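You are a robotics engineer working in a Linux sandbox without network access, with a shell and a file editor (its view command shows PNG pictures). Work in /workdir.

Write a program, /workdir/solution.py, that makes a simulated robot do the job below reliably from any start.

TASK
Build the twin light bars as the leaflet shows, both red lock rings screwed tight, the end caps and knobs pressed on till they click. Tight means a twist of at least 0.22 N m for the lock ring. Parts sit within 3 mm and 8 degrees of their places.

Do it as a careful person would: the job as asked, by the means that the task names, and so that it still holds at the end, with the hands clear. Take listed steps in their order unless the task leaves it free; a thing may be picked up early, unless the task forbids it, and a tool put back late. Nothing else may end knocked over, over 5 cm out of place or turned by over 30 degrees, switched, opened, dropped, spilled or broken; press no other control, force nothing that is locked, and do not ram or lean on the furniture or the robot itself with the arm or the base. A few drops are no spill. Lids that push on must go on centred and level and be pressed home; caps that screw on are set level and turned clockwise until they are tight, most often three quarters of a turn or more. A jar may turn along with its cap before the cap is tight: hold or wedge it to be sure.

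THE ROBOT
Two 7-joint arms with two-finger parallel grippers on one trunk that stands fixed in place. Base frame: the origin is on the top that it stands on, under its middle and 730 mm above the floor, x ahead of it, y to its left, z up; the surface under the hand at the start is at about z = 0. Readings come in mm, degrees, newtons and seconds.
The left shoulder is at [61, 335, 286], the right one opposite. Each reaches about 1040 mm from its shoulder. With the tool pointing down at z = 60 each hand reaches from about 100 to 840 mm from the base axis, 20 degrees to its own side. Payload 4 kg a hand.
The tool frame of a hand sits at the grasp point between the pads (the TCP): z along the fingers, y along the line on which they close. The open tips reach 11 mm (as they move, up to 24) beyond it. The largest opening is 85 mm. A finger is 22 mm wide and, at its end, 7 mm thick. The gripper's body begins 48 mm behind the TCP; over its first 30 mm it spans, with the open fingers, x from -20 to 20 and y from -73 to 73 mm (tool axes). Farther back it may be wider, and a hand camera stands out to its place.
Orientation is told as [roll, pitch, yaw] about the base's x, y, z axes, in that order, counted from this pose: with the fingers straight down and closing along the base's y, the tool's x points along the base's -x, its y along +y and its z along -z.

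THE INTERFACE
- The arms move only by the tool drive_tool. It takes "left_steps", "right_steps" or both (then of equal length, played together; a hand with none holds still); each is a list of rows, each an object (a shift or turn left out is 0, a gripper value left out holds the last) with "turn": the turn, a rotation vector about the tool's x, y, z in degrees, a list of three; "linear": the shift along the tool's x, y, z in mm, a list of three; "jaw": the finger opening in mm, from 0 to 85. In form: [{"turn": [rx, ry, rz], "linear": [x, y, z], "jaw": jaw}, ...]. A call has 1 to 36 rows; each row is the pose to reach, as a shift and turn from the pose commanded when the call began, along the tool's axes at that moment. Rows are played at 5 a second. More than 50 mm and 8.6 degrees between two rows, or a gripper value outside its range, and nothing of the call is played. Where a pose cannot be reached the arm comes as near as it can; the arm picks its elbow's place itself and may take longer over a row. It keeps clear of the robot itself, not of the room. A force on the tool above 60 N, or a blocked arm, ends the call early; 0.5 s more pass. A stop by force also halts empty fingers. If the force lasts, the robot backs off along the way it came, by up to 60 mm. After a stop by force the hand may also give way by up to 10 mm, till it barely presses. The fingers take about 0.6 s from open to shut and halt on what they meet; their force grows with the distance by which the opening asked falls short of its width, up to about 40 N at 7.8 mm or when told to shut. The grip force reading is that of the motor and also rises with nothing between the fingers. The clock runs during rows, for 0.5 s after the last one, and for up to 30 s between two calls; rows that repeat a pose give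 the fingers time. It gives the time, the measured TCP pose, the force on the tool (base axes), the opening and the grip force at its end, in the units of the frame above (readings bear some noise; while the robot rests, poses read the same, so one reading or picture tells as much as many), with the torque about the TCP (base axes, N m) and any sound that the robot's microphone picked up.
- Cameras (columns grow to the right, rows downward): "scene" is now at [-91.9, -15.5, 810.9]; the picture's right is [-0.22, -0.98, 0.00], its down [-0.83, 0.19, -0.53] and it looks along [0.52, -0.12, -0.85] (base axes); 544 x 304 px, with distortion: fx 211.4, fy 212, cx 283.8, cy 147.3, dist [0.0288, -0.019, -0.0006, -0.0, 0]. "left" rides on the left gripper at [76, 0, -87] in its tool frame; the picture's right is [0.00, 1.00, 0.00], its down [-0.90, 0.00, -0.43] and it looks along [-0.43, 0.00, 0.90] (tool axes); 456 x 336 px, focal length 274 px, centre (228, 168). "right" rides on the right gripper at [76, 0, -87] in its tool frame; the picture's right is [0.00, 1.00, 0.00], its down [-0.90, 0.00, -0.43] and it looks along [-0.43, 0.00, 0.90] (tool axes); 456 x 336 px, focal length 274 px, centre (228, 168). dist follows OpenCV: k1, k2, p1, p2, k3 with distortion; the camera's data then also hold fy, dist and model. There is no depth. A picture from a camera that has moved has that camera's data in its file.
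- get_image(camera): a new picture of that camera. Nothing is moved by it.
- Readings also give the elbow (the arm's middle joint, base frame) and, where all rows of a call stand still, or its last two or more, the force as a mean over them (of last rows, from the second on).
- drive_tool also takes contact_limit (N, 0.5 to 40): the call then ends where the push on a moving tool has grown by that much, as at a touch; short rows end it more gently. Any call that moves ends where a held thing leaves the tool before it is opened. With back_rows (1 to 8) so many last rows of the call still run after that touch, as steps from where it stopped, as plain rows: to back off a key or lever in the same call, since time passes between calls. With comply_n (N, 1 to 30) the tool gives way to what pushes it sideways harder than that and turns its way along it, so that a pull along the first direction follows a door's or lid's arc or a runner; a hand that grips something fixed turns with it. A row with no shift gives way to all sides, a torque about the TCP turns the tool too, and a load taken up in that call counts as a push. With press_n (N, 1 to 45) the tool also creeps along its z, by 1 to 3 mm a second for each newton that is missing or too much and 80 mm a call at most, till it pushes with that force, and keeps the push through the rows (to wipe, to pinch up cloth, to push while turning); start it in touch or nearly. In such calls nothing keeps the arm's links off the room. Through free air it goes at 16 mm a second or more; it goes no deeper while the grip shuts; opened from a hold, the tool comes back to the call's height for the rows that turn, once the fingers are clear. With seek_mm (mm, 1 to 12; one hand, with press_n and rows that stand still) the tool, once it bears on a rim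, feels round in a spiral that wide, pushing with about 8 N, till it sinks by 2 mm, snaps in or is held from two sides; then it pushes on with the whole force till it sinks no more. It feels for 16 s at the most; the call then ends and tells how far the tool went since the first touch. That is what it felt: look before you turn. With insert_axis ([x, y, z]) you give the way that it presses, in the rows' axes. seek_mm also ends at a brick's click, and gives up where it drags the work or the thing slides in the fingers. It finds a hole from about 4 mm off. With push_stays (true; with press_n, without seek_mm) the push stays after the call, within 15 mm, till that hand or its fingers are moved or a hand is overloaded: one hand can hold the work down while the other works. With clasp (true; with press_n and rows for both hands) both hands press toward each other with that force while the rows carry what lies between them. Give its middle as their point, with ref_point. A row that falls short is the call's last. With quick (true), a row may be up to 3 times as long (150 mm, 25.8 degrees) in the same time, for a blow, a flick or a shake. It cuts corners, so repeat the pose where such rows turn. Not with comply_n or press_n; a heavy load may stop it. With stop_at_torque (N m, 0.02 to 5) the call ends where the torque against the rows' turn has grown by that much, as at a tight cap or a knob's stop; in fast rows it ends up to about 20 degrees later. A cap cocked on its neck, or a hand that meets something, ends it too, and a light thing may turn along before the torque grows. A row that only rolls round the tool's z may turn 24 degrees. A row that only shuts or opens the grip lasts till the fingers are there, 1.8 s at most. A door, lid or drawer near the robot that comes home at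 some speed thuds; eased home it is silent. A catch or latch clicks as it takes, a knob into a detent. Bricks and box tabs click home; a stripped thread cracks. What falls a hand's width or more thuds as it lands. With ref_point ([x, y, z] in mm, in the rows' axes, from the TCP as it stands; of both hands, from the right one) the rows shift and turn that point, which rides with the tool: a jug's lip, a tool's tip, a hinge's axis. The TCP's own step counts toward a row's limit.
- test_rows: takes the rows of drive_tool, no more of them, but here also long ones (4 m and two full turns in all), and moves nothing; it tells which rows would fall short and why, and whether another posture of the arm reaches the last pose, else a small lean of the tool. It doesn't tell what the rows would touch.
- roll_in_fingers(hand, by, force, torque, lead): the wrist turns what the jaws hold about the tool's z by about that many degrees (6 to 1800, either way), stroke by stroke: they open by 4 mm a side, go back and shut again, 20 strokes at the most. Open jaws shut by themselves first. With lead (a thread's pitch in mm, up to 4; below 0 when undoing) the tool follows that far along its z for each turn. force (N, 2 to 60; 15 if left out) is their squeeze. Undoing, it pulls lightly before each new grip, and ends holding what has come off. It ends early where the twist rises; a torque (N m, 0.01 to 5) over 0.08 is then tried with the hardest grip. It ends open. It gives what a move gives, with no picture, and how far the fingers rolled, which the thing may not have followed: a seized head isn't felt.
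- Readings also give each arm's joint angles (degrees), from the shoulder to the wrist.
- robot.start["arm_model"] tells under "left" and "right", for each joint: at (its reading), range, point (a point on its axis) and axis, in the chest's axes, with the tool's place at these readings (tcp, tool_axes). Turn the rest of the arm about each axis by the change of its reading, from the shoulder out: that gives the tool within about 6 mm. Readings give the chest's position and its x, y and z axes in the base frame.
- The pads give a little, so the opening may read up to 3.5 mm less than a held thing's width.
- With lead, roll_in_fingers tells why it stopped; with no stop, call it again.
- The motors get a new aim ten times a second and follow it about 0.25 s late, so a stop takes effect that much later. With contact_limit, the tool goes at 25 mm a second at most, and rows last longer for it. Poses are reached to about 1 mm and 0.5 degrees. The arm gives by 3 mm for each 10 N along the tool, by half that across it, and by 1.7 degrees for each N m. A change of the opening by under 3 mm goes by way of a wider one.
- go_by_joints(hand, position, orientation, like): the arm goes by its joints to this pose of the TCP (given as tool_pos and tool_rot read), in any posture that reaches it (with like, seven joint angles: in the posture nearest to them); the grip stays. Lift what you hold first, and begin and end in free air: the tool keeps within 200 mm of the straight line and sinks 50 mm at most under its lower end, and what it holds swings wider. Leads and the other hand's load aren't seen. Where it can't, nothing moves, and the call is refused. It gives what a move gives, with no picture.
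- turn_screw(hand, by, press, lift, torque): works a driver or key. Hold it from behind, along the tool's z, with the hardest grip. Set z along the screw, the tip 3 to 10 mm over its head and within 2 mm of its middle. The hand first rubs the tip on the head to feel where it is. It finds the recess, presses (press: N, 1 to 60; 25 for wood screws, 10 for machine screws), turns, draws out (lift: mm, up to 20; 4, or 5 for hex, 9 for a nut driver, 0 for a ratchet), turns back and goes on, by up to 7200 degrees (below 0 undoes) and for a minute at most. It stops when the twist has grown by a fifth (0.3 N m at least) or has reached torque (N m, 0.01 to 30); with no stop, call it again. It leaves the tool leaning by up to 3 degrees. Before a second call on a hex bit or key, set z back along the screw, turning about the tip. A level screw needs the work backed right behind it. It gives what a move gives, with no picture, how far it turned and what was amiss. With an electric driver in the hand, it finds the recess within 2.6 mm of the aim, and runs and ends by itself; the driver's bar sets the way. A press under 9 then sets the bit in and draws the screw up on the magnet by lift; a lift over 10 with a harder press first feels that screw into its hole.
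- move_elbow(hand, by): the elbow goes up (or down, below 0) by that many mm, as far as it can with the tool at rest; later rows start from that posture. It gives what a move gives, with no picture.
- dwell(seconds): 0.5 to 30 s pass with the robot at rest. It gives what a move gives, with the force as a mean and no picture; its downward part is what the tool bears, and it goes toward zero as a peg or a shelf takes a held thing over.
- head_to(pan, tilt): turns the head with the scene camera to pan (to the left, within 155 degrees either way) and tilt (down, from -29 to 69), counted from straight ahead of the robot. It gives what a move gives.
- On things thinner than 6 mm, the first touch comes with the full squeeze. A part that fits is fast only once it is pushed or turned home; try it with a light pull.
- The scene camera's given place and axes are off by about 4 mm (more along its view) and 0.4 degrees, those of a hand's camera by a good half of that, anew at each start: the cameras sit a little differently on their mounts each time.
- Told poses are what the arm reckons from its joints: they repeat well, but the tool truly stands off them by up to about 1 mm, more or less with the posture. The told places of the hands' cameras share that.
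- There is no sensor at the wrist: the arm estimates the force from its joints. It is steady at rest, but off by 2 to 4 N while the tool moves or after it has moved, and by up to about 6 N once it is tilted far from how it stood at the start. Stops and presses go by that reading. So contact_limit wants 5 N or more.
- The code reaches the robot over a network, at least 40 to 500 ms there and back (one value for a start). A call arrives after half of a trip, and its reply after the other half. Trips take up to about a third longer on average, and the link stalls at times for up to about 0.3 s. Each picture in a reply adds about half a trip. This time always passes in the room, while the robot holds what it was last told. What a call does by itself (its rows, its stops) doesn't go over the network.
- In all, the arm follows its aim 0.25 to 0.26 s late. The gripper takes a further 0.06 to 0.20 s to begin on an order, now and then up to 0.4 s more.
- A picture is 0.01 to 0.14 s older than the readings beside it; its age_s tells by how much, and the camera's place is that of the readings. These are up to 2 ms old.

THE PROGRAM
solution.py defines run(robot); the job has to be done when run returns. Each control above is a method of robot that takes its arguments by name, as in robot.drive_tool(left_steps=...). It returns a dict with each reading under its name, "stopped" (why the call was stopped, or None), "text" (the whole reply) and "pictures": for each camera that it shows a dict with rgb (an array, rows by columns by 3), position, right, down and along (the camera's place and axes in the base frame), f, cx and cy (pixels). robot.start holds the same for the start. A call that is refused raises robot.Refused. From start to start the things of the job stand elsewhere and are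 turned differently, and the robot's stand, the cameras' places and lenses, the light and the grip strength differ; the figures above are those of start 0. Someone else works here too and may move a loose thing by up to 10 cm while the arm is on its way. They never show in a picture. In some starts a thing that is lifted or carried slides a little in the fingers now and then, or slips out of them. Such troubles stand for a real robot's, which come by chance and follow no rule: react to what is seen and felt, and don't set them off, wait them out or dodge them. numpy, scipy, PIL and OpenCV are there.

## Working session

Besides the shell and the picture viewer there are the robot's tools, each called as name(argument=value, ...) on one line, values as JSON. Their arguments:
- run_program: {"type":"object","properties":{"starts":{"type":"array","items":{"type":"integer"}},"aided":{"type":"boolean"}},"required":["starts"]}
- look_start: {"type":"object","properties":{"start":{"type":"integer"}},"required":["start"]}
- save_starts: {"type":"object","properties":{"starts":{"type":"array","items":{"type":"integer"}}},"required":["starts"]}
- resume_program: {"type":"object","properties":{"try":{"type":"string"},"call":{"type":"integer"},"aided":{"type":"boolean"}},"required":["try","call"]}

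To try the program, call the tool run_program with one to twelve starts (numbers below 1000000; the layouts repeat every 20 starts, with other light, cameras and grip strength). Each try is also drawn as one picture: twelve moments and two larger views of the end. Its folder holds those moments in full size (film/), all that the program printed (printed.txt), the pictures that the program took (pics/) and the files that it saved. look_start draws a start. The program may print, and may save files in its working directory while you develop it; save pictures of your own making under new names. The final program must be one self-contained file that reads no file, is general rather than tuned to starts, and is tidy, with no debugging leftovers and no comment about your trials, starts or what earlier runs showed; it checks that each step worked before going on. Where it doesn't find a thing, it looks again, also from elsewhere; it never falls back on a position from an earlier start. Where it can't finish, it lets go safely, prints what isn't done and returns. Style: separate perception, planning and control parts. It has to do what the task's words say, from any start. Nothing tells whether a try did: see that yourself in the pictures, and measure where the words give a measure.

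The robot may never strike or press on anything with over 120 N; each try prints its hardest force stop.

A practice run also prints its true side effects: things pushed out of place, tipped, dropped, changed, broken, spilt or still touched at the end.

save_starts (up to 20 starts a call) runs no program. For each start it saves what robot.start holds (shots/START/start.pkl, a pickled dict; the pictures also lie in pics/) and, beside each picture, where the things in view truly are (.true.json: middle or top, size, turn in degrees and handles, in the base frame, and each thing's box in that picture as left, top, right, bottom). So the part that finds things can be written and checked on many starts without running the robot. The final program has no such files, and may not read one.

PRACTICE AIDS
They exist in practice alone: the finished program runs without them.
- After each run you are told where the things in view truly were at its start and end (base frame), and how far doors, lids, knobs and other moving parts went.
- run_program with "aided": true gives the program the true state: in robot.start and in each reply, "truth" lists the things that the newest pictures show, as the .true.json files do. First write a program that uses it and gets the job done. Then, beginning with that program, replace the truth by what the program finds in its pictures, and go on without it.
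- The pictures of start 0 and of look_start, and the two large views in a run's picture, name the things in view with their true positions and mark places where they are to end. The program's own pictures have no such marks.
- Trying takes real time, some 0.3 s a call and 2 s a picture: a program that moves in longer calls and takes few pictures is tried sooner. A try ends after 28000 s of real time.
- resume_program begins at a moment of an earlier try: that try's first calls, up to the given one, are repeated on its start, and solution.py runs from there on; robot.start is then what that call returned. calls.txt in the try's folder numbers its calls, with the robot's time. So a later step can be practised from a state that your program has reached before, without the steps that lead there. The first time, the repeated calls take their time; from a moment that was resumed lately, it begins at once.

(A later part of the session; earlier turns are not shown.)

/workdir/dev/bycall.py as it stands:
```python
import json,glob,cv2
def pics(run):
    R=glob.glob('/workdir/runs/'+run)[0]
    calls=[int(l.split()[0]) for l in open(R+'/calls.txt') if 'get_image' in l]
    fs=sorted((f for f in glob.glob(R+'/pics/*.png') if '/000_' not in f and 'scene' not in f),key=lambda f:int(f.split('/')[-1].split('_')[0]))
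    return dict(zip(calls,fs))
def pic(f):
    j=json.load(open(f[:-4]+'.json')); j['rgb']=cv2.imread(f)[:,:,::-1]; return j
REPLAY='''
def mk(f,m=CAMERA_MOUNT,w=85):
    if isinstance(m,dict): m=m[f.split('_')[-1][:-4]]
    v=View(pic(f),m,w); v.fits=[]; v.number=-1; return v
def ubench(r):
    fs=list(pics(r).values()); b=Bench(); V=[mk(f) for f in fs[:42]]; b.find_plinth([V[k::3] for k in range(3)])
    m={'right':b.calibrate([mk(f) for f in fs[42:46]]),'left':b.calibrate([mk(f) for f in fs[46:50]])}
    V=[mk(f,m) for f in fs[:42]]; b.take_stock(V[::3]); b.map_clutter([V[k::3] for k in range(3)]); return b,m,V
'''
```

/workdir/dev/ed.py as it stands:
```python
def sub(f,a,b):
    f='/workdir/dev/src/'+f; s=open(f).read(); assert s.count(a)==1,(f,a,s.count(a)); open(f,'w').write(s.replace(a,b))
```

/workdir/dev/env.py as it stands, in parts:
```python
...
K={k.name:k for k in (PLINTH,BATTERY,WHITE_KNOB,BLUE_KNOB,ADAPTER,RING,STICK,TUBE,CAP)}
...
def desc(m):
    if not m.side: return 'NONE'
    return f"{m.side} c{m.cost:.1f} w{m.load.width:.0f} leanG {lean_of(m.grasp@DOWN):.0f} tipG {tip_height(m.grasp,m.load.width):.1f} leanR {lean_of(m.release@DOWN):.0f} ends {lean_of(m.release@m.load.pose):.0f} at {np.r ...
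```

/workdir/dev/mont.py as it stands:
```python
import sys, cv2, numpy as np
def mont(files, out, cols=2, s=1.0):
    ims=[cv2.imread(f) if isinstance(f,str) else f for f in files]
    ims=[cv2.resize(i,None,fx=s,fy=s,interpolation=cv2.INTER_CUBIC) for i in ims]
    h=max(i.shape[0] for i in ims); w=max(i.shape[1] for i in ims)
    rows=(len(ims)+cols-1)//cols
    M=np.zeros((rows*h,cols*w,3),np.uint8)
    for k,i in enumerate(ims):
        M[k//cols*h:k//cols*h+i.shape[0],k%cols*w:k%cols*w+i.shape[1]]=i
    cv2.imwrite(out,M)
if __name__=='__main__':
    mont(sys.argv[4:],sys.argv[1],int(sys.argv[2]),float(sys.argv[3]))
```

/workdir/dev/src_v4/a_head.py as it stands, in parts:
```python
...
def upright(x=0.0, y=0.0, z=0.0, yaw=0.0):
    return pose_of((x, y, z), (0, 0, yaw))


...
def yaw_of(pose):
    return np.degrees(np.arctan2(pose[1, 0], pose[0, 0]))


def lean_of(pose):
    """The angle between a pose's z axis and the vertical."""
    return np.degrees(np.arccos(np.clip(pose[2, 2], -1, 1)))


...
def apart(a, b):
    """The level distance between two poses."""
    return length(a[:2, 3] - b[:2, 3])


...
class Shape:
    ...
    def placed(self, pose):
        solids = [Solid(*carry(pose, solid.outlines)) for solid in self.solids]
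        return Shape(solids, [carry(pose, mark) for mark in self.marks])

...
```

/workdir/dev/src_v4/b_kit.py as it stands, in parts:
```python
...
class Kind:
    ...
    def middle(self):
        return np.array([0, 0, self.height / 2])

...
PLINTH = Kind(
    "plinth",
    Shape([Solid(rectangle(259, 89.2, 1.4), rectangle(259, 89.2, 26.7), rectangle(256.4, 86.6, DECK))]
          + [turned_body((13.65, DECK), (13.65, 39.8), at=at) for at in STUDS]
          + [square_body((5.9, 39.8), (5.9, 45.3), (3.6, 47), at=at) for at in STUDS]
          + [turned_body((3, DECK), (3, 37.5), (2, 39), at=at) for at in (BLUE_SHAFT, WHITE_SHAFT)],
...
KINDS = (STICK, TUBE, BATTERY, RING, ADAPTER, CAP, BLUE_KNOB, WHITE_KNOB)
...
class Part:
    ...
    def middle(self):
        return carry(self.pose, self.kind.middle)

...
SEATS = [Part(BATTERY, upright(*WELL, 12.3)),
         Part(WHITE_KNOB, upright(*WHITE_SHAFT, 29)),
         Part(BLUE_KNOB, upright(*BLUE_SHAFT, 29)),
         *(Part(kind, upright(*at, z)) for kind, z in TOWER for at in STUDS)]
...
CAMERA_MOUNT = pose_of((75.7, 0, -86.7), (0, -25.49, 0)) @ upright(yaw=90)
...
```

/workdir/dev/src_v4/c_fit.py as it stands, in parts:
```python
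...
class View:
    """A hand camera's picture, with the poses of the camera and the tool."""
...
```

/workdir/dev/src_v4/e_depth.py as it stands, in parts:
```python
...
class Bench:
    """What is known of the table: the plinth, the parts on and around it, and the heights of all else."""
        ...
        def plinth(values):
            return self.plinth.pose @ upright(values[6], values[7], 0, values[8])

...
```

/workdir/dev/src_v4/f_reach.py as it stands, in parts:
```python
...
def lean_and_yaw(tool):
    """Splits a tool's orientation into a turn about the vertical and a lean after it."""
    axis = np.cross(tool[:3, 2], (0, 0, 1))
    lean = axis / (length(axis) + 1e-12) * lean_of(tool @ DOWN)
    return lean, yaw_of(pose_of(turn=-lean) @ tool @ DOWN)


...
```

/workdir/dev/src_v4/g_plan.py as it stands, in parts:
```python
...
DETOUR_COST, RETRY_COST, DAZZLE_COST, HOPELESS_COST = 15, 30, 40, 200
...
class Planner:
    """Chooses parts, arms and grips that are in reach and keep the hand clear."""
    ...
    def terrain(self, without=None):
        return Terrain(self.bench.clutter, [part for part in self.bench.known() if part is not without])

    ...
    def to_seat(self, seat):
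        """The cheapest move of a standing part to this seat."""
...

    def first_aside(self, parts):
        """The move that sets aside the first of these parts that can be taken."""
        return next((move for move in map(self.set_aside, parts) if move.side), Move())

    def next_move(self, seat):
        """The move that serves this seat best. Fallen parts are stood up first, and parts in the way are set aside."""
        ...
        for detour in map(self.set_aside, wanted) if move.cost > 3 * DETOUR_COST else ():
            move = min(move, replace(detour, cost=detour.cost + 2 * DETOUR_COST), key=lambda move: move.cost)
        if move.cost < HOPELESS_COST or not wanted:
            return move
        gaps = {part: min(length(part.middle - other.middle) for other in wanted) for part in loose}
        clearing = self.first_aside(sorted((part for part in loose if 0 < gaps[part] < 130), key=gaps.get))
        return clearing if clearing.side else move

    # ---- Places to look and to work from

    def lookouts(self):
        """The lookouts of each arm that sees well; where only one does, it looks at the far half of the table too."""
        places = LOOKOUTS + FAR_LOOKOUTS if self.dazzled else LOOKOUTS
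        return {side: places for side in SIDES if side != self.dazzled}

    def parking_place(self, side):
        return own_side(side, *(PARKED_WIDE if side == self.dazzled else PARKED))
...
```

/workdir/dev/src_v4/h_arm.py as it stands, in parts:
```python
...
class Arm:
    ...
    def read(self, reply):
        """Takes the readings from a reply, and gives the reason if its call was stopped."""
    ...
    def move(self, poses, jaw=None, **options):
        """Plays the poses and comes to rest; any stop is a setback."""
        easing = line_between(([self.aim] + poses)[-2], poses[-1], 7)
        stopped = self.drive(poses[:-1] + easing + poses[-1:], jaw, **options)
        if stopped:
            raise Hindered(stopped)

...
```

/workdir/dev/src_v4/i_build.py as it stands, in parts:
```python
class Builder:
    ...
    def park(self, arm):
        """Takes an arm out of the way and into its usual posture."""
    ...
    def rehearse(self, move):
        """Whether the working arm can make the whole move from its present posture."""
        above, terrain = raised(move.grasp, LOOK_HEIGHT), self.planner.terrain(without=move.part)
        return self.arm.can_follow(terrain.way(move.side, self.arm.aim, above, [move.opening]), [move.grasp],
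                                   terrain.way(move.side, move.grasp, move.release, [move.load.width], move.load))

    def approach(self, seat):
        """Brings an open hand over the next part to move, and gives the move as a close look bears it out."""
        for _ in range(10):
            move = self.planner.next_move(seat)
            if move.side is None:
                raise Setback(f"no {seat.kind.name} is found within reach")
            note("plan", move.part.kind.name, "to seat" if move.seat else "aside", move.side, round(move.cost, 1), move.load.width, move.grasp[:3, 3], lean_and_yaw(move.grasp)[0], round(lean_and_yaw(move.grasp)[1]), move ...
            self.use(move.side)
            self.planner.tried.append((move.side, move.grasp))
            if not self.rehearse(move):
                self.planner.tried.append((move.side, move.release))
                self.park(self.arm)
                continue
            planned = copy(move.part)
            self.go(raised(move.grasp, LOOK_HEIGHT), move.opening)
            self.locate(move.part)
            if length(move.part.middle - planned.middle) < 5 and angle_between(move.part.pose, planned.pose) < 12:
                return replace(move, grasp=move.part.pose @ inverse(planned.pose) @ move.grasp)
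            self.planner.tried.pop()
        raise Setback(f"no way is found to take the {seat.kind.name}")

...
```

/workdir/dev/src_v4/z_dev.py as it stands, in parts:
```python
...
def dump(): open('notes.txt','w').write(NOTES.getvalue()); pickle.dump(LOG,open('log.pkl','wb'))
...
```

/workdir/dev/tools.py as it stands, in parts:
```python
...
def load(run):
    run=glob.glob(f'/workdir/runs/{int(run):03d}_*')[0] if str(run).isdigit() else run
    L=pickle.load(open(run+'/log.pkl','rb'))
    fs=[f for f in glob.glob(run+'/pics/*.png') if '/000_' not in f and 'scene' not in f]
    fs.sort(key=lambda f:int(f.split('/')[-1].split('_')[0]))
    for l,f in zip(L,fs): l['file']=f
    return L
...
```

View /tmp/m.png

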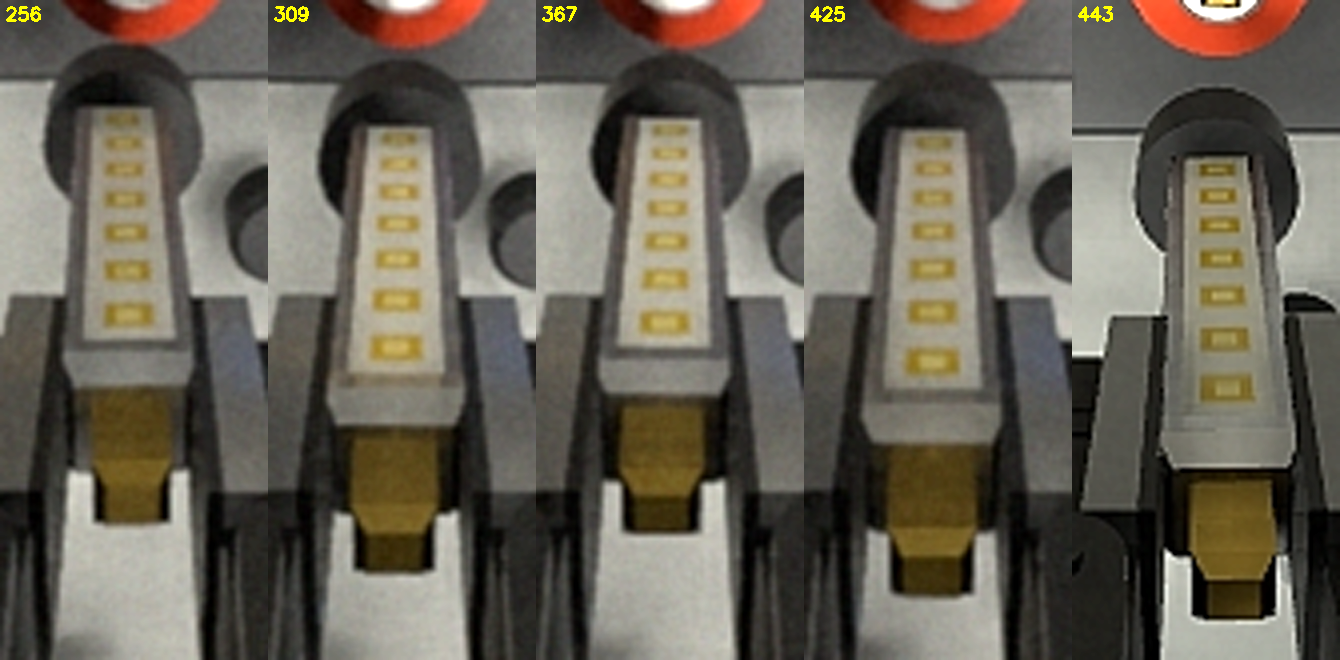

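run_program(starts=[505,507,508,509,510,511,512])

```text
start 505: the program ran to its end; ended at 1040 s after 476 calls; force stops 0; side effects: none; picture: runs/043_start505/film.png
truly, at the start (base frame, mm): light bar plinth middle [338.0, -11.0, 24.0], turned -90.0 degrees; foot adapter middle [470.0, 50.0, 13.0], turned 55.0 degrees; light stick middle [232.0, 87.0, 54.0], turned 71.0 degrees; diffuser tube middle [312.0, 235.0, 39.0], turned -166.0 degrees; light stick middle [439.0, 113.0, 54.0], turned -87.0 degrees; diffuser tube middle [476.0, 243.0, 39.0], turned -53.0 degrees; foot adapter middle [310.0, -211.0, 13.0], turned -18.0 degrees; light stick middle [435.0, -365.0, 54.0], turned -31.0 degrees; diffuser tube middle [378.0, -195.0, 39.0], turned -179.0 degrees; light stick middle [481.0, -85.0, 54.0], turned 4.0 degrees; diffuser tube middle [250.0, -252.0, 39.0], turned 177.0 degrees; battery pack middle [128.0, 205.0, 15.0], turned 91.0 degrees; lock ring middle [437.0, 174.0, 8.0], turned 99.0 degrees; end cap middle [434.0, -1.0, 10.0], turned -94.0 degrees; blue knob middle [222.0, -150.0, 8.0], turned -168.0 degrees; lock ring middle [378.0, -260.0, 8.0], turned -52.0 degrees
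truly, at the end (base frame, mm): light bar plinth middle [338.0, -11.0, 24.0], turned -90.0 degrees; light stick middle [339.0, 85.0, 204.0], turned 90.0 degrees; diffuser tube middle [339.0, 85.0, 205.0], turned -176.0 degrees; light stick middle [339.0, 84.0, 108.0], turned -90.0 degrees; diffuser tube middle [339.0, 84.0, 109.0], turned -83.0 degrees; light stick middle [338.0, -105.0, 204.0], turned 0.0 degrees; diffuser tube middle [339.0, -105.0, 109.0], turned -159.0 degrees; light stick middle [338.0, -105.0, 108.0], turned 0.0 degrees; diffuser tube middle [337.0, -105.0, 205.0], turned -172.0 degrees; battery pack middle [355.0, -11.0, 27.0], turned 90.0 degrees; lock ring middle [339.0, 84.0, 39.0], turned -9.0 degrees; end cap middle [339.0, 85.0, 256.0], turned -114.0 degrees; blue knob middle [313.0, 17.0, 37.0], turned -86.0 degrees; lock ring middle [338.0, -106.0, 39.0], turned 60.0 degrees; end cap middle [338.0, -105.0, 256.0], turned 15.0 degrees; white knob middle [313.0, -39.0, 37.0], turned 123.0 degrees
Setback: the blue knob is not where it was.
The twin light bars are built.

start 507: the program ran to its end; ended at 1118 s after 493 calls; force stops 0; side effects: none; picture: runs/043_start507/film.png
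truly, at the start (base frame, mm): light bar plinth middle [345.0, -35.0, 24.0], turned -94.0 degrees; foot adapter middle [232.0, 260.0, 13.0], turned -82.0 degrees; light stick middle [446.0, -45.0, 54.0], turned 147.0 degrees; diffuser tube middle [487.0, 128.0, 39.0], turned 129.0 degrees; light stick middle [486.0, 215.0, 54.0], turned -164.0 degrees; diffuser tube middle [488.0, 26.0, 39.0], turned -126.0 degrees; foot adapter middle [249.0, -346.0, 13.0], turned 138.0 degrees; light stick middle [450.0, -186.0, 54.0], turned 53.0 degrees; diffuser tube middle [481.0, -111.0, 39.0], turned 94.0 degrees; light stick middle [446.0, -251.0, 54.0], turned 153.0 degrees; diffuser tube middle [213.0, -143.0, 39.0], turned -41.0 degrees; battery pack middle [190.0, -66.0, 15.0], turned 53.0 degrees; lock ring middle [157.0, 233.0, 8.0], turned 1.0 degrees; end cap middle [309.0, 232.0, 10.0], turned -142.0 degrees; blue knob middle [395.0, 229.0, 8.0], turned 130.0 degrees; lock ring middle [171.0, -221.0, 8.0], turned 123.0 degrees
truly, at the end (base frame, mm): light bar plinth middle [345.0, -35.0, 24.0], turned -94.0 degrees; light stick middle [351.0, 60.0, 108.0], turned 177.0 degrees; diffuser tube middle [339.0, -130.0, 205.0], turned -114.0 degrees; light stick middle [351.0, 60.0, 204.0], turned 86.0 degrees; diffuser tube middle [352.0, 60.0, 109.0], turned -129.0 degrees; light stick middle [339.0, -129.0, 108.0], turned -3.0 degrees; diffuser tube middle [352.0, 61.0, 205.0], turned 122.0 degrees; light stick middle [339.0, -129.0, 204.0], turned 177.0 degrees; diffuser tube middle [339.0, -130.0, 109.0], turned -34.0 degrees; battery pack middle [362.0, -36.0, 27.0], turned 86.0 degrees; lock ring middle [351.0, 60.0, 39.0], turned 33.0 degrees; end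 cap middle [339.0, -129.0, 256.0], turned -175.0 degrees; blue knob middle [322.0, -5.0, 37.0], turned 154.0 degrees; lock ring middle [339.0, -129.0, 39.0], turned 125.0 degrees; end cap middle [351.0, 60.0, 256.0], turned -81.0 degrees; white knob middle [318.0, -61.0, 37.0], turned 117.0 degrees
Setback: the light stick slipped out of the fingers.
The twin light bars are built.

start 508: the program ran to its end; ended at 1076 s after 479 calls; force stops 0; side effects: none; picture: runs/043_start508/film.png
truly, at the start (base frame, mm): light bar plinth middle [345.0, -10.0, 24.0], turned -90.0 degrees; foot adapter middle [382.0, 173.0, 13.0], turned 109.0 degrees; light stick middle [59.0, 190.0, 54.0], turned 173.0 degrees; diffuser tube middle [178.0, 299.0, 39.0], turned 97.0 degrees; light stick middle [248.0, 175.0, 54.0], turned -166.0 degrees; diffuser tube middle [463.0, -26.0, 39.0], turned 47.0 degrees; foot adapter middle [258.0, -27.0, 13.0], turned 39.0 degrees; light stick middle [108.0, -153.0, 54.0], turned 13.0 degrees; diffuser tube middle [352.0, -247.0, 39.0], turned 111.0 degrees; light stick middle [299.0, -298.0, 54.0], turned -90.0 degrees; diffuser tube middle [437.0, -92.0, 39.0], turned 38.0 degrees; battery pack middle [209.0, 56.0, 15.0], turned 135.0 degrees; lock ring middle [449.0, 124.0, 8.0], turned -7.0 degrees; end cap middle [254.0, -98.0, 10.0], turned -162.0 degrees; blue knob middle [199.0, -25.0, 8.0], turned -9.0 degrees; lock ring middle [412.0, -193.0, 8.0], turned -77.0 degrees
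truly, at the end (base frame, mm): light bar plinth middle [345.0, -10.0, 24.0], turned -90.0 degrees; light stick middle [345.0, 86.0, 204.0], turned 90.0 degrees; diffuser tube middle [345.0, -105.0, 205.0], turned -162.0 degrees; light stick middle [345.0, 85.0, 108.0], turned 180.0 degrees; diffuser tube middle [345.0, 85.0, 109.0], turned 47.0 degrees; light stick middle [345.0, -105.0, 108.0], turned 0.0 degrees; diffuser tube middle [345.0, 86.0, 205.0], turned 150.0 degrees; light stick middle [345.0, -105.0, 204.0], turned -90.0 degrees; diffuser tube middle [345.0, -105.0, 109.0], turned 48.0 degrees; battery pack middle [362.0, -10.0, 27.0], turned 90.0 degrees; lock ring middle [345.0, 85.0, 39.0], turned -33.0 degrees; end cap middle [345.0, 86.0, 256.0], turned -63.0 degrees; blue knob middle [320.0, 18.0, 37.0], turned 42.0 degrees; lock ring middle [345.0, -105.0, 39.0], turned 22.0 degrees; end cap middle [345.0, -105.0, 256.0], turned -47.0 degrees; white knob middle [320.0, -38.0, 37.0], turned 87.0 degrees
Setback: the lock ring is not where it was.
The twin light bars are built.

start 509: the program ran to its end; ended at 1316 s after 610 calls; force stops 0; side effects: none; picture: runs/043_start509/film.png
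truly, at the start (base frame, mm): light bar plinth middle [295.0, 40.0, 24.0], turned -90.0 degrees; foot adapter middle [237.0, 210.0, 13.0], turned 37.0 degrees; light stick middle [423.0, 91.0, 54.0], turned -27.0 degrees; diffuser tube middle [160.0, 20.0, 39.0], turned 154.0 degrees; light stick middle [201.0, 157.0, 54.0], turned -57.0 degrees; diffuser tube middle [225.0, 334.0, 39.0], turned 58.0 degrees; foot adapter middle [131.0, -121.0, 13.0], turned -174.0 degrees; light stick middle [416.0, 10.0, 54.0], turned -17.0 degrees; diffuser tube middle [378.0, -231.0, 39.0], turned 40.0 degrees; light stick middle [372.0, 61.0, 54.0], turned 178.0 degrees; diffuser tube middle [432.0, -291.0, 39.0], turned -32.0 degrees; battery pack middle [292.0, -177.0, 15.0], turned 46.0 degrees; lock ring middle [295.0, 248.0, 8.0], turned -91.0 degrees; end cap middle [409.0, 157.0, 10.0], turned -79.0 degrees; blue knob middle [183.0, 73.0, 8.0], turned 81.0 degrees; lock ring middle [179.0, -295.0, 8.0], turned 7.0 degrees
truly, at the end (base frame, mm): light bar plinth middle [295.0, 40.0, 24.0], turned -90.0 degrees; foot adapter middle [237.0, 210.0, 13.0], turned 37.0 degrees; light stick middle [423.0, 91.0, 54.0], turned -27.0 degrees; diffuser tube middle [160.0, 20.0, 39.0], turned 154.0 degrees; light stick middle [201.0, 157.0, 54.0], turned -57.0 degrees; diffuser tube middle [225.0, 334.0, 39.0], turned 58.0 degrees; foot adapter middle [131.0, -121.0, 13.0], turned -174.0 degrees; light stick middle [416.0, 10.0, 54.0], turned -17.0 degrees; diffuser tube middle [378.0, -231.0, 39.0], turned 40.0 degrees; light stick middle [372.0, 61.0, 54.0], turned 178.0 degrees; diffuser tube middle [432.0, -291.0, 39.0], turned -32.0 degrees; battery pack middle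 [397.0, -141.0, 15.0], turned -90.0 degrees; lock ring middle [295.0, 248.0, 8.0], turned -91.0 degrees; end cap middle [409.0, 157.0, 10.0], turned -79.0 degrees; blue knob middle [183.0, 73.0, 8.0], turned 81.0 degrees; lock ring middle [179.0, -295.0, 8.0], turned 7.0 degrees
Setback: the battery pack is not where it was.
Not done: battery pack, white knob, blue knob, foot adapter, foot adapter, lock ring, lock ring, light stick, light stick, diffuser tube, diffuser tube, light stick, light stick, diffuser tube, diffuser tube, end cap, end cap.

start 510: the program ran to its end; ended at 1303 s after 488 calls; force stops 0; side effects: none; picture: runs/043_start510/film.png
truly, at the start (base frame, mm): light bar plinth middle [348.0, 51.0, 24.0], turned -92.0 degrees; foot adapter middle [254.0, 133.0, 13.0], turned -114.0 degrees; light stick middle [379.0, 298.0, 54.0], turned 100.0 degrees; diffuser tube middle [448.0, 261.0, 39.0], turned 22.0 degrees; light stick middle [461.0, 201.0, 54.0], turned -6.0 degrees; diffuser tube middle [476.0, 62.0, 39.0], turned -27.0 degrees; foot adapter middle [455.0, -101.0, 13.0], turned 72.0 degrees; light stick middle [138.0, 63.0, 54.0], turned -51.0 degrees; diffuser tube middle [335.0, -264.0, 39.0], turned -3.0 degrees; light stick middle [477.0, -18.0, 54.0], turned -177.0 degrees; diffuser tube middle [248.0, -9.0, 39.0], turned 2.0 degrees; battery pack middle [209.0, -187.0, 15.0], turned 124.0 degrees; lock ring middle [251.0, 343.0, 8.0], turned 166.0 degrees; end cap middle [168.0, 155.0, 10.0], turned 72.0 degrees; blue knob middle [191.0, 18.0, 8.0], turned -160.0 degrees; lock ring middle [395.0, -258.0, 8.0], turned 70.0 degrees
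truly, at the end (base frame, mm): light bar plinth middle [348.0, 50.0, 24.0], turned -92.0 degrees; light stick middle [351.0, 145.0, 204.0], turned 88.0 degrees; diffuser tube middle [352.0, 144.0, 109.0], turned 1.0 degrees; light stick middle [351.0, 145.0, 108.0], turned -2.0 degrees; diffuser tube middle [351.0, 145.0, 205.0], turned -28.0 degrees; light stick middle [346.0, -44.0, 204.0], turned 179.0 degrees; diffuser tube middle [346.0, -44.0, 205.0], turned 86.0 degrees; light stick middle [346.0, -45.0, 108.0], turned 180.0 degrees; diffuser tube middle [346.0, -44.0, 109.0], turned 0.0 degrees; battery pack middle [365.0, 50.0, 27.0], turned -92.0 degrees; lock ring middle [345.0, -45.0, 39.0], turned 68.0 degrees; end cap middle [346.0, -44.0, 256.0], turned 80.0 degrees; blue knob middle [324.0, 79.0, 37.0], turned 175.0 degrees; lock ring middle [351.0, 145.0, 39.0], turned 101.0 degrees; end cap middle [351.0, 145.0, 256.0], turned 156.0 degrees; white knob middle [322.0, 23.0, 37.0], turned 41.0 degrees
Setback: the foot adapter is not where it was.
The twin light bars are built.

start 511: the program ran to its end; ended at 1415 s after 554 calls; force stops 0; side effects: none; picture: runs/043_start511/film.png
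truly, at the start (base frame, mm): light bar plinth middle [345.0, 60.0, 24.0], turned -90.0 degrees; foot adapter middle [197.0, 102.0, 13.0], turned -71.0 degrees; light stick middle [432.0, 104.0, 54.0], turned 57.0 degrees; diffuser tube middle [210.0, 362.0, 39.0], turned 85.0 degrees; light stick middle [125.0, 191.0, 54.0], turned 107.0 degrees; diffuser tube middle [329.0, 283.0, 39.0], turned -30.0 degrees; foot adapter middle [400.0, -161.0, 13.0], turned 168.0 degrees; light stick middle [265.0, -260.0, 54.0], turned 72.0 degrees; diffuser tube middle [463.0, -121.0, 39.0], turned 111.0 degrees; light stick middle [386.0, -258.0, 54.0], turned 37.0 degrees; diffuser tube middle [155.0, -174.0, 39.0], turned -94.0 degrees; battery pack middle [441.0, 294.0, 15.0], turned -21.0 degrees; lock ring middle [468.0, 186.0, 8.0], turned 83.0 degrees; end cap middle [466.0, -41.0, 10.0], turned 134.0 degrees; blue knob middle [483.0, 85.0, 8.0], turned -49.0 degrees; lock ring middle [232.0, -94.0, 8.0], turned 75.0 degrees
truly, at the end (base frame, mm): light bar plinth middle [345.0, 60.0, 24.0], turned -90.0 degrees; light stick middle [344.0, 155.0, 108.0], turned 90.0 degrees; diffuser tube middle [344.0, 154.0, 205.0], turned 55.0 degrees; light stick middle [344.0, 155.0, 204.0], turned -179.0 degrees; diffuser tube middle [343.0, 156.0, 109.0], turned -49.0 degrees; light stick middle [346.0, -35.0, 204.0], turned 91.0 degrees; diffuser tube middle [346.0, -35.0, 205.0], turned -58.0 degrees; light stick middle [346.0, -35.0, 108.0], turned -90.0 degrees; diffuser tube middle [346.0, -35.0, 109.0], turned -44.0 degrees; battery pack middle [362.0, 60.0, 27.0], turned 91.0 degrees; lock ring middle [344.0, 155.0, 39.0], turned 79.0 degrees; end cap middle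 [344.0, 155.0, 256.0], turned -95.0 degrees; blue knob middle [319.0, 88.0, 37.0], turned 112.0 degrees; lock ring middle [345.0, -35.0, 39.0], turned -20.0 degrees; end cap middle [346.0, -35.0, 256.0], turned -83.0 degrees; white knob middle [320.0, 32.0, 37.0], turned 29.0 degrees
Setback: the foot adapter has slid in the fingers.
Setback: the light stick has slid in the fingers.
The twin light bars are built.

start 512: the program ran to its end; ended at 1073 s after 487 calls; force stops 0; side effects: none; picture: runs/043_start512/film.png
truly, at the start (base frame, mm): light bar plinth middle [342.0, 21.0, 24.0], turned -91.0 degrees; foot adapter middle [148.0, -197.0, 13.0], turned 123.0 degrees; light stick middle [475.0, -24.0, 54.0], turned 33.0 degrees; diffuser tube middle [186.0, 359.0, 39.0], turned -116.0 degrees; light stick middle [251.0, -23.0, 54.0], turned -123.0 degrees; diffuser tube middle [217.0, 76.0, 39.0], turned -72.0 degrees; foot adapter middle [427.0, 101.0, 13.0], turned 80.0 degrees; light stick middle [104.0, -127.0, 54.0], turned 168.0 degrees; diffuser tube middle [168.0, -267.0, 39.0], turned -115.0 degrees; light stick middle [445.0, -88.0, 54.0], turned -131.0 degrees; diffuser tube middle [256.0, -223.0, 39.0], turned -151.0 degrees; battery pack middle [107.0, 152.0, 15.0], turned 76.0 degrees; lock ring middle [458.0, 232.0, 8.0], turned 73.0 degrees; end cap middle [443.0, 46.0, 10.0], turned -131.0 degrees; blue knob middle [184.0, 184.0, 8.0], turned -152.0 degrees; lock ring middle [266.0, -374.0, 8.0], turned 174.0 degrees
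truly, at the end (base frame, mm): light bar plinth middle [342.0, 21.0, 24.0], turned -91.0 degrees; light stick middle [344.0, 116.0, 204.0], turned 89.0 degrees; diffuser tube middle [340.0, -74.0, 205.0], turned -107.0 degrees; light stick middle [344.0, 116.0, 108.0], turned -91.0 degrees; diffuser tube middle [343.0, 116.0, 109.0], turned -83.0 degrees; diffuser tube middle [344.0, 116.0, 205.0], turned -146.0 degrees; light stick middle [341.0, -74.0, 108.0], turned 179.0 degrees; diffuser tube middle [341.0, -75.0, 109.0], turned -131.0 degrees; battery pack middle [359.0, 21.0, 27.0], turned 89.0 degrees; lock ring middle [344.0, 116.0, 39.0], turned 17.0 degrees; end cap middle [344.0, 116.0, 256.0], turned -145.0 degrees; blue knob middle [318.0, 49.0, 37.0], turned 127.0 degrees; lock ring middle [341.0, -74.0, 39.0], turned -143.0 degrees; end cap middle [341.0, -74.0, 256.0], turned 96.0 degrees; white knob middle [317.0, -7.0, 37.0], turned -162.0 degrees; side grip middle [490.0, 500.0, 45.0], turned -90.0 degrees
Setback: the light stick has slid in the fingers.
The twin light bars are built.
```

```bash
cd /workdir/dev; cat > seq.py <<'P'
import sys,glob
L=[l.split() for l in open(glob.glob('/workdir/runs/'+sys.argv[1])[0]+'/calls.txt')]
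s=''
for l in L:
    c={'drive_tool':'d','get_image':'I','test_rows':'T','go_by_joints':'J','roll_in_fingers':'R'}[l[3]]
    if c=='T': s+=f'\n{l[0]}({l[1]}):'
    s+=c
print(s)
P
python seq.py 043_start509 | head -12; cat > t28.py <<'P'
exec(open('/workdir/dev/env.py').read())
from bycall import *
exec(REPLAY)
r='043_start509'; b,m,V=ubench(r)
pickle.dump((b.plinth.pose,[(p.kind.name,p.pose) for p in b.loose],b.clutter,b.work_area),open('/tmp/b509.pkl','wb'))
P=Planner(b); print(desc(P.to_seat(SEATS[0])), desc(P.next_move(SEATS[0])))
print([(p.kind.name,np.round(p.middle[:2]).tolist()) for p in b.loose])
H=P.terrain().heights; im=cv2.applyColorMap(np.uint8(np.clip(H,0,200)*1.27),cv2.COLORMAP_JET); im[(b.clutter>0)&((np.indices(H.shape).sum(0)%2)==0)]=255
cv2.imwrite('/tmp/m.png',cv2.resize(im[::-1,::-1],None,fx=2,fy=2,interpolation=cv2.INTER_NEAREST))
P
python t28.py
```

```text
ddJdJdIdIdIdIdIdIdIdIdIdIdIdIdIdIdIdIdIdIdIdIdIddIdIdIdIdIdIdIdIdIdIdIdIdIdIdIdIdIdIdIdIdIddIdIdIdIdJdIdIdIdI
110(188.8):TdJ
113(198.4):TddIddIddIdddddJdIdIdIdId
138(260.0):TddIddIddIddddddIdIdIdIdJ
163(318.1):TddIddIddIdddddJdIdIdIdId
188(378.9):TddIddIddIddddddIdIdIdIdJ
213(436.5):TddIddIddIdddddJdIdIdIdId
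238(500.2):TddIddIddIddddddIdIdIdIdJ
263(558.2):TddIddIddIddddddIdIdIdI
286(609.1):TdIddJdIdIdIdIdIdIdIddIdIdIdIdIdIdIdddIddddIdIdIdIdd
338(729.2):TdIddIddIdddddIdIdIdI
359(770.2):TdIddIddIdddddIdIdIdI
right c7.6 w36 leanG 20 tipG 18.5 leanR 20 ends 0 at [312.  40.  12.] right c7.6 w36 leanG 20 tipG 18.5 leanR 20 ends 0 at [312.  40.  12.]
[('light stick', [201.0, 157.0]), ('light stick', [372.0, 61.0]), ('light stick', [415.0, 10.0]), ('light stick', [423.0, 90.0]), ('diffuser tube', [160.0, 20.0]), ('diffuser tube', [377.0, -232.0]), ('diffuser tube', [431.0, -292.0]), ('diffuser tube', [225.0, 334.0]), ('battery pack', [292.0, -177.0]), ('lock ring', [179.0, -295.0]), ('lock ring', [295.0, 248.0]), ('foot adapter', [237.0, 210.0]), ('foot adapter', [130.0, -121.0]), ('end cap', [409.0, 157.0]), ('end cap', [123.0, 92.0]), ('blue knob', [183.0, 74.0]), ('white knob', [370.0, 228.0])]
```

View /tmp/m.png

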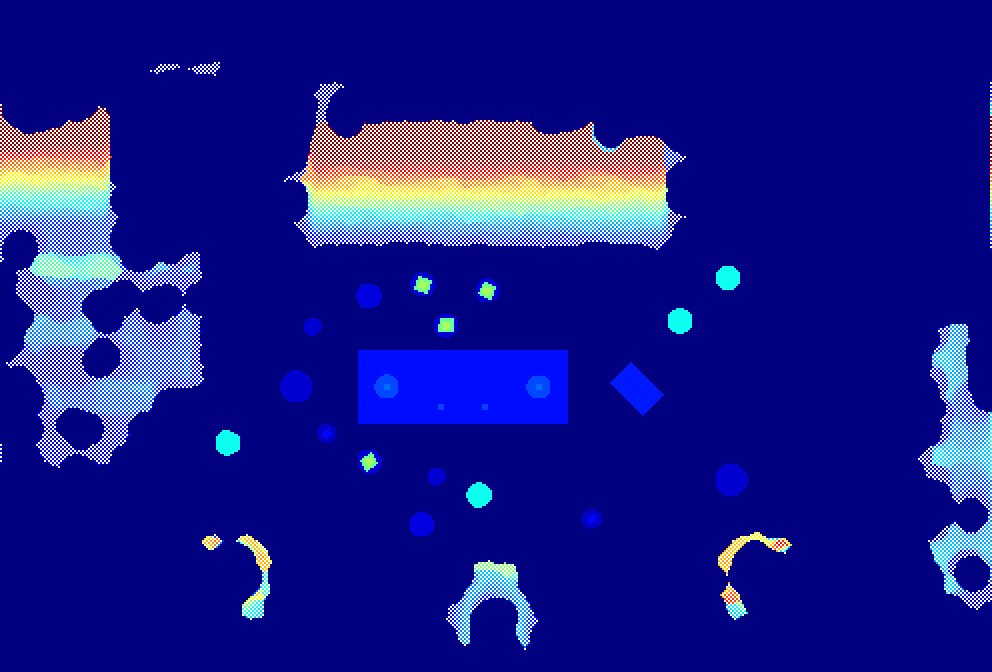

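```bash
cd /workdir/dev; python - <<'P'
from ed import sub
s=open('src/g_plan.py').read()
a=s.index('    def first_aside(self, parts):'); b=s.index('    # ---- Places to look and to work from')
sub('g_plan.py',s[a:b],'''    def asides(self, parts):
        """Yields the moves that set aside those of these parts that can be taken."""
        return (move for move in map(self.set_aside, parts) if move.side)

    def detour(self, aside, seat):
        """A move that sets a part aside, with the cost of filling the seat afterwards added to its own."""
        goal, later = aside.release @ aside.load.pose, copy(self)
        moved = Part(aside.part.kind, upright(*goal[:2, 3], 0, yaw_of(goal)))
        later.bench = copy(self.bench)
        later.bench.loose = [moved if part is aside.part else part for part in self.bench.loose]
        return replace(aside, cost=aside.cost + DETOUR_COST + later.to_seat(seat).cost)

    def next_move(self, seat):
        """The move that serves this seat best. Fallen parts are stood up first, and parts in the way are set aside."""
        loose = self.bench.loose
        fallen = sorted((part for part in loose if not part.stands), key=lambda part: -part.middle[2])
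        righting = next(self.asides(fallen), None)
        if righting:
            return righting
        direct, wanted = self.to_seat(seat), [part for part in loose if part.kind is seat.kind]
        if direct.cost < 2 * DETOUR_COST or not wanted:
            return direct
        ends = wanted + [seat.placed(self.bench.plinth.pose)]
        gaps = {part: min(apart(part.pose, end.pose) for end in ends) for part in loose}
        near = sorted((part for part in loose if gaps[part] < 130), key=gaps.get)
        detours = [self.detour(aside, seat) for aside in self.asides(near)]
        best = min([direct] + detours, key=lambda move: move.cost)
        return best if best.cost < HOPELESS_COST else next((move for move in detours if move.part not in wanted), best)

''')
sub('i_build.py','''    def approach(self, seat):
''','''    def can_make(self, move):
        """Whether the working arm can make a move; where its present posture won't do, it takes the usual one."""
        if self.rehearse(move):
            return True
        self.park(self.arm)
        return self.rehearse(move)

    def approach(self, seat):
''')
sub('i_build.py','''            if not self.rehearse(move):
                self.planner.tried.append((move.side, move.release))
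                self.park(self.arm)
                continue
''','''            if not self.can_make(move):
                self.planner.tried.append((move.side, move.release))
                continue
''')
P
cp /tmp/b509.pkl benches/043_start509.pkl
cat > tplan3.py <<'P'
exec(open('/workdir/dev/env.py').read())
# every seat: the first N plans fail their rehearsal; count asides till the seat is filled
N=int(sys.argv[2])
for f in sorted(glob.glob('benches/*.pkl'),key=lambda f:(int(f[-7:-4])+11)%20)[int(sys.argv[1])::2]:
    pl,loose,cl,wa=pickle.load(open(f,'rb'))
    b=Bench(); b.plinth=Part(PLINTH,pl); b.loose=[Part(K[n],p) for n,p in loose]; b.clutter=cl; b.work_area=wa
    P=Planner(b); out=[]; T=0
    for seat in SEATS:
        P.tried.clear(); seq=[]
        for i in range(10):
            t=time.process_time(); m=P.next_move(seat); T=max(T,time.process_time()-t)
            if not m.side: seq.append('NONE'); break
            seq.append(f"{m.side[0]}{'' if m.seat else 'A:'+m.part.kind.name.split()[1]}{m.cost:.0f}")
            P.tried.append((m.side,m.grasp))
            if i<N: P.tried.append((m.side,m.release)); continue
            if m.seat: b.loose.remove(m.part); break
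            g=m.release@m.load.pose; m.part.pose=upright(*g[:2,3],0,yaw_of(g)) if lean_of(g)<25 else g
        if len(seq)>N+1 or m.cost>20: out.append(seat.kind.name.split()[1]+'('+' '.join(seq)+')')
        b.fitted.append(seat)
    print(f[-7:-4],round(T),' '.join(out),flush=True)
P
(timeout 570 python tplan3.py 0 2 > /tmp/p0.txt 2>&1 &  timeout 570 python tplan3.py 1 2 > /tmp/p1.txt 2>&1; wait); cat /tmp/p0.txt /tmp/p1.txt
```

```text
409 0 
410 0 
312 1 pack(r3 rA:pack21 rA:pack21 l2)
414 0 
416 2 adapter(rA:stick37 rA:stick37 rA:stick45 r12)
418 2 pack(l8 l38 rA:pack77 r5) cap(NONE)
400 1 pack(l5 l5 lA:pack22 r3)
302 0 
404 0 
406 1 pack(lA:pack26 lA:pack49 lA:pack50 l2)
408 0 
509 0 
211 1 pack(l2 l5 lA:pack21 r2)
413 0 
315 0 
417 0 
419 0 pack(r5 r11 rA:pack21 l2) stick(r12 r14 rA:stick42 l3) stick(NONE)
301 0 
303 0 pack(r4 l23 r23)
405 0 
307 0 
```

```bash
cd /workdir/dev; cat > t29.py <<'P'
from tools import *
import time
for f in sorted(glob.glob('/workdir/dev/src_v4/[a-g]*.py')): exec(open(f).read())
def note(*a): pass
K={k.name:k for k in KINDS}
pl,loose,cl,wa=pickle.load(open('benches/043_start509.pkl','rb'))
b=Bench(); b.plinth=Part(PLINTH,pl); b.loose=[Part(K[n],p) for n,p in loose]; b.clutter=cl; b.work_area=wa
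P=Planner(b)
for i in range(6):
    m=P.next_move(SEATS[0]); print(m.side,bool(m.seat),round(m.cost,1),lean_and_yaw(m.grasp),lean_and_yaw(m.release), P.to_seat(SEATS[0]).cost)
    P.tried+=[(m.side,m.grasp),(m.side,m.release)]
from bycall import *
Q=pics('043_start509')
for c,f in Q.items():
    if 100<c<190:
        v=View(pic(f),CAMERA_MOUNT,85); print(c,f.split('_')[-1],np.round(v.tool[:3,3]),np.round(lean_and_yaw(v.tool)[0]),round(lean_and_yaw(v.tool)[1]))
P
python t29.py
```

```text
right True 7.6 (array([-14.31,  13.97,   0.  ]), np.float64(-134.302066971942)) (array([20.  , -0.02,  0.  ]), np.float64(89.9545660388745)) 7.617947514363264
left True 7.9 (array([-14.31,  13.97,   0.  ]), np.float64(-134.302066971942)) (array([20.  , -0.02,  0.  ]), np.float64(89.9545660388745)) 7.855263022510302
left True 9.3 (array([-14.31,  13.97,   0.  ]), np.float64(45.69793302805801)) (array([20.  , -0.02,  0.  ]), np.float64(-90.0454339611255)) 9.303994466998853
left True 37.9 (array([ 14.31, -13.97,   0.  ]), np.float64(45.69793302805801)) (array([20.  , -0.02,  0.  ]), np.float64(89.9545660388745)) 37.86493237386248
left True 39.5 (array([ 14.31, -13.97,   0.  ]), np.float64(-134.302066971942)) (array([20.  , -0.02,  0.  ]), np.float64(-90.0454339611255)) 39.52657685216651
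right False 33.4 (array([ 0., -0.,  0.]), np.float64(45.69793302805801)) (array([ 0., -0.,  0.]), np.float64(-149.99999999999997)) 67.61794751436327
103 left.png [276.  39. 190.] [ 0.  0. -0.] 0
105 left.png [275.  39. 161.] [-0. -0.  0.] 90
107 left.png [275.  40. 140.] [-0.  0.  0.] 180
109 left.png [275.  40. 170.] [-0. -0.  0.] -110
116 left.png [ 293. -177.   91.] [ 0. -1.  0.] -134
119 left.png [ 292. -177.   40.] [-0.  1.  0.] -134
122 left.png [ 303. -170.   82.] [ 0. -0.  0.] 90
130 right.png [ 303. -172.  107.] [17. 10. -0.] 120
132 right.png [ 305. -170.  107.] [ 0. 20. -0.] 180
134 right.png [ 302. -168.  106.] [-20.  -0.   0.] -90
136 right.png [ 301. -170.  108.] [-10. -17.   0.] -30
141 left.png [ 301. -170.   90.] [ 0. -0.  0.] 90
144 left.png [ 302. -170.   41.] [-0.  0.  0.] 90
147 left.png [ 303. -169.   81.] [-0. -0.  0.] 90
154 right.png [ 303. -172.  106.] [17. 10. -0.] 120
156 right.png [ 305. -170.  107.] [ 0. 20. -0.] 180
158 right.png [ 302. -167.  107.] [-20.   0.   0.] -90
160 right.png [ 300. -169.  108.] [-10. -18.   0.] -30
166 left.png [ 303. -171.   91.] [ 0.  0. -0.] -90
169 left.png [ 302. -170.   41.] [ 0.  0. -0.] -90
172 left.png [ 303. -170.   81.] [-1.  0.  0.] 150
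180 right.png [ 303. -171.  107.] [17. 10. -0.] 120
182 right.png [ 306. -170.  107.] [ 0. 20. -0.] 180
184 right.png [ 302. -167.  107.] [-20.  -0.   0.] -90
186 right.png [ 300. -169.  107.] [-10. -17.   0.] -30
```

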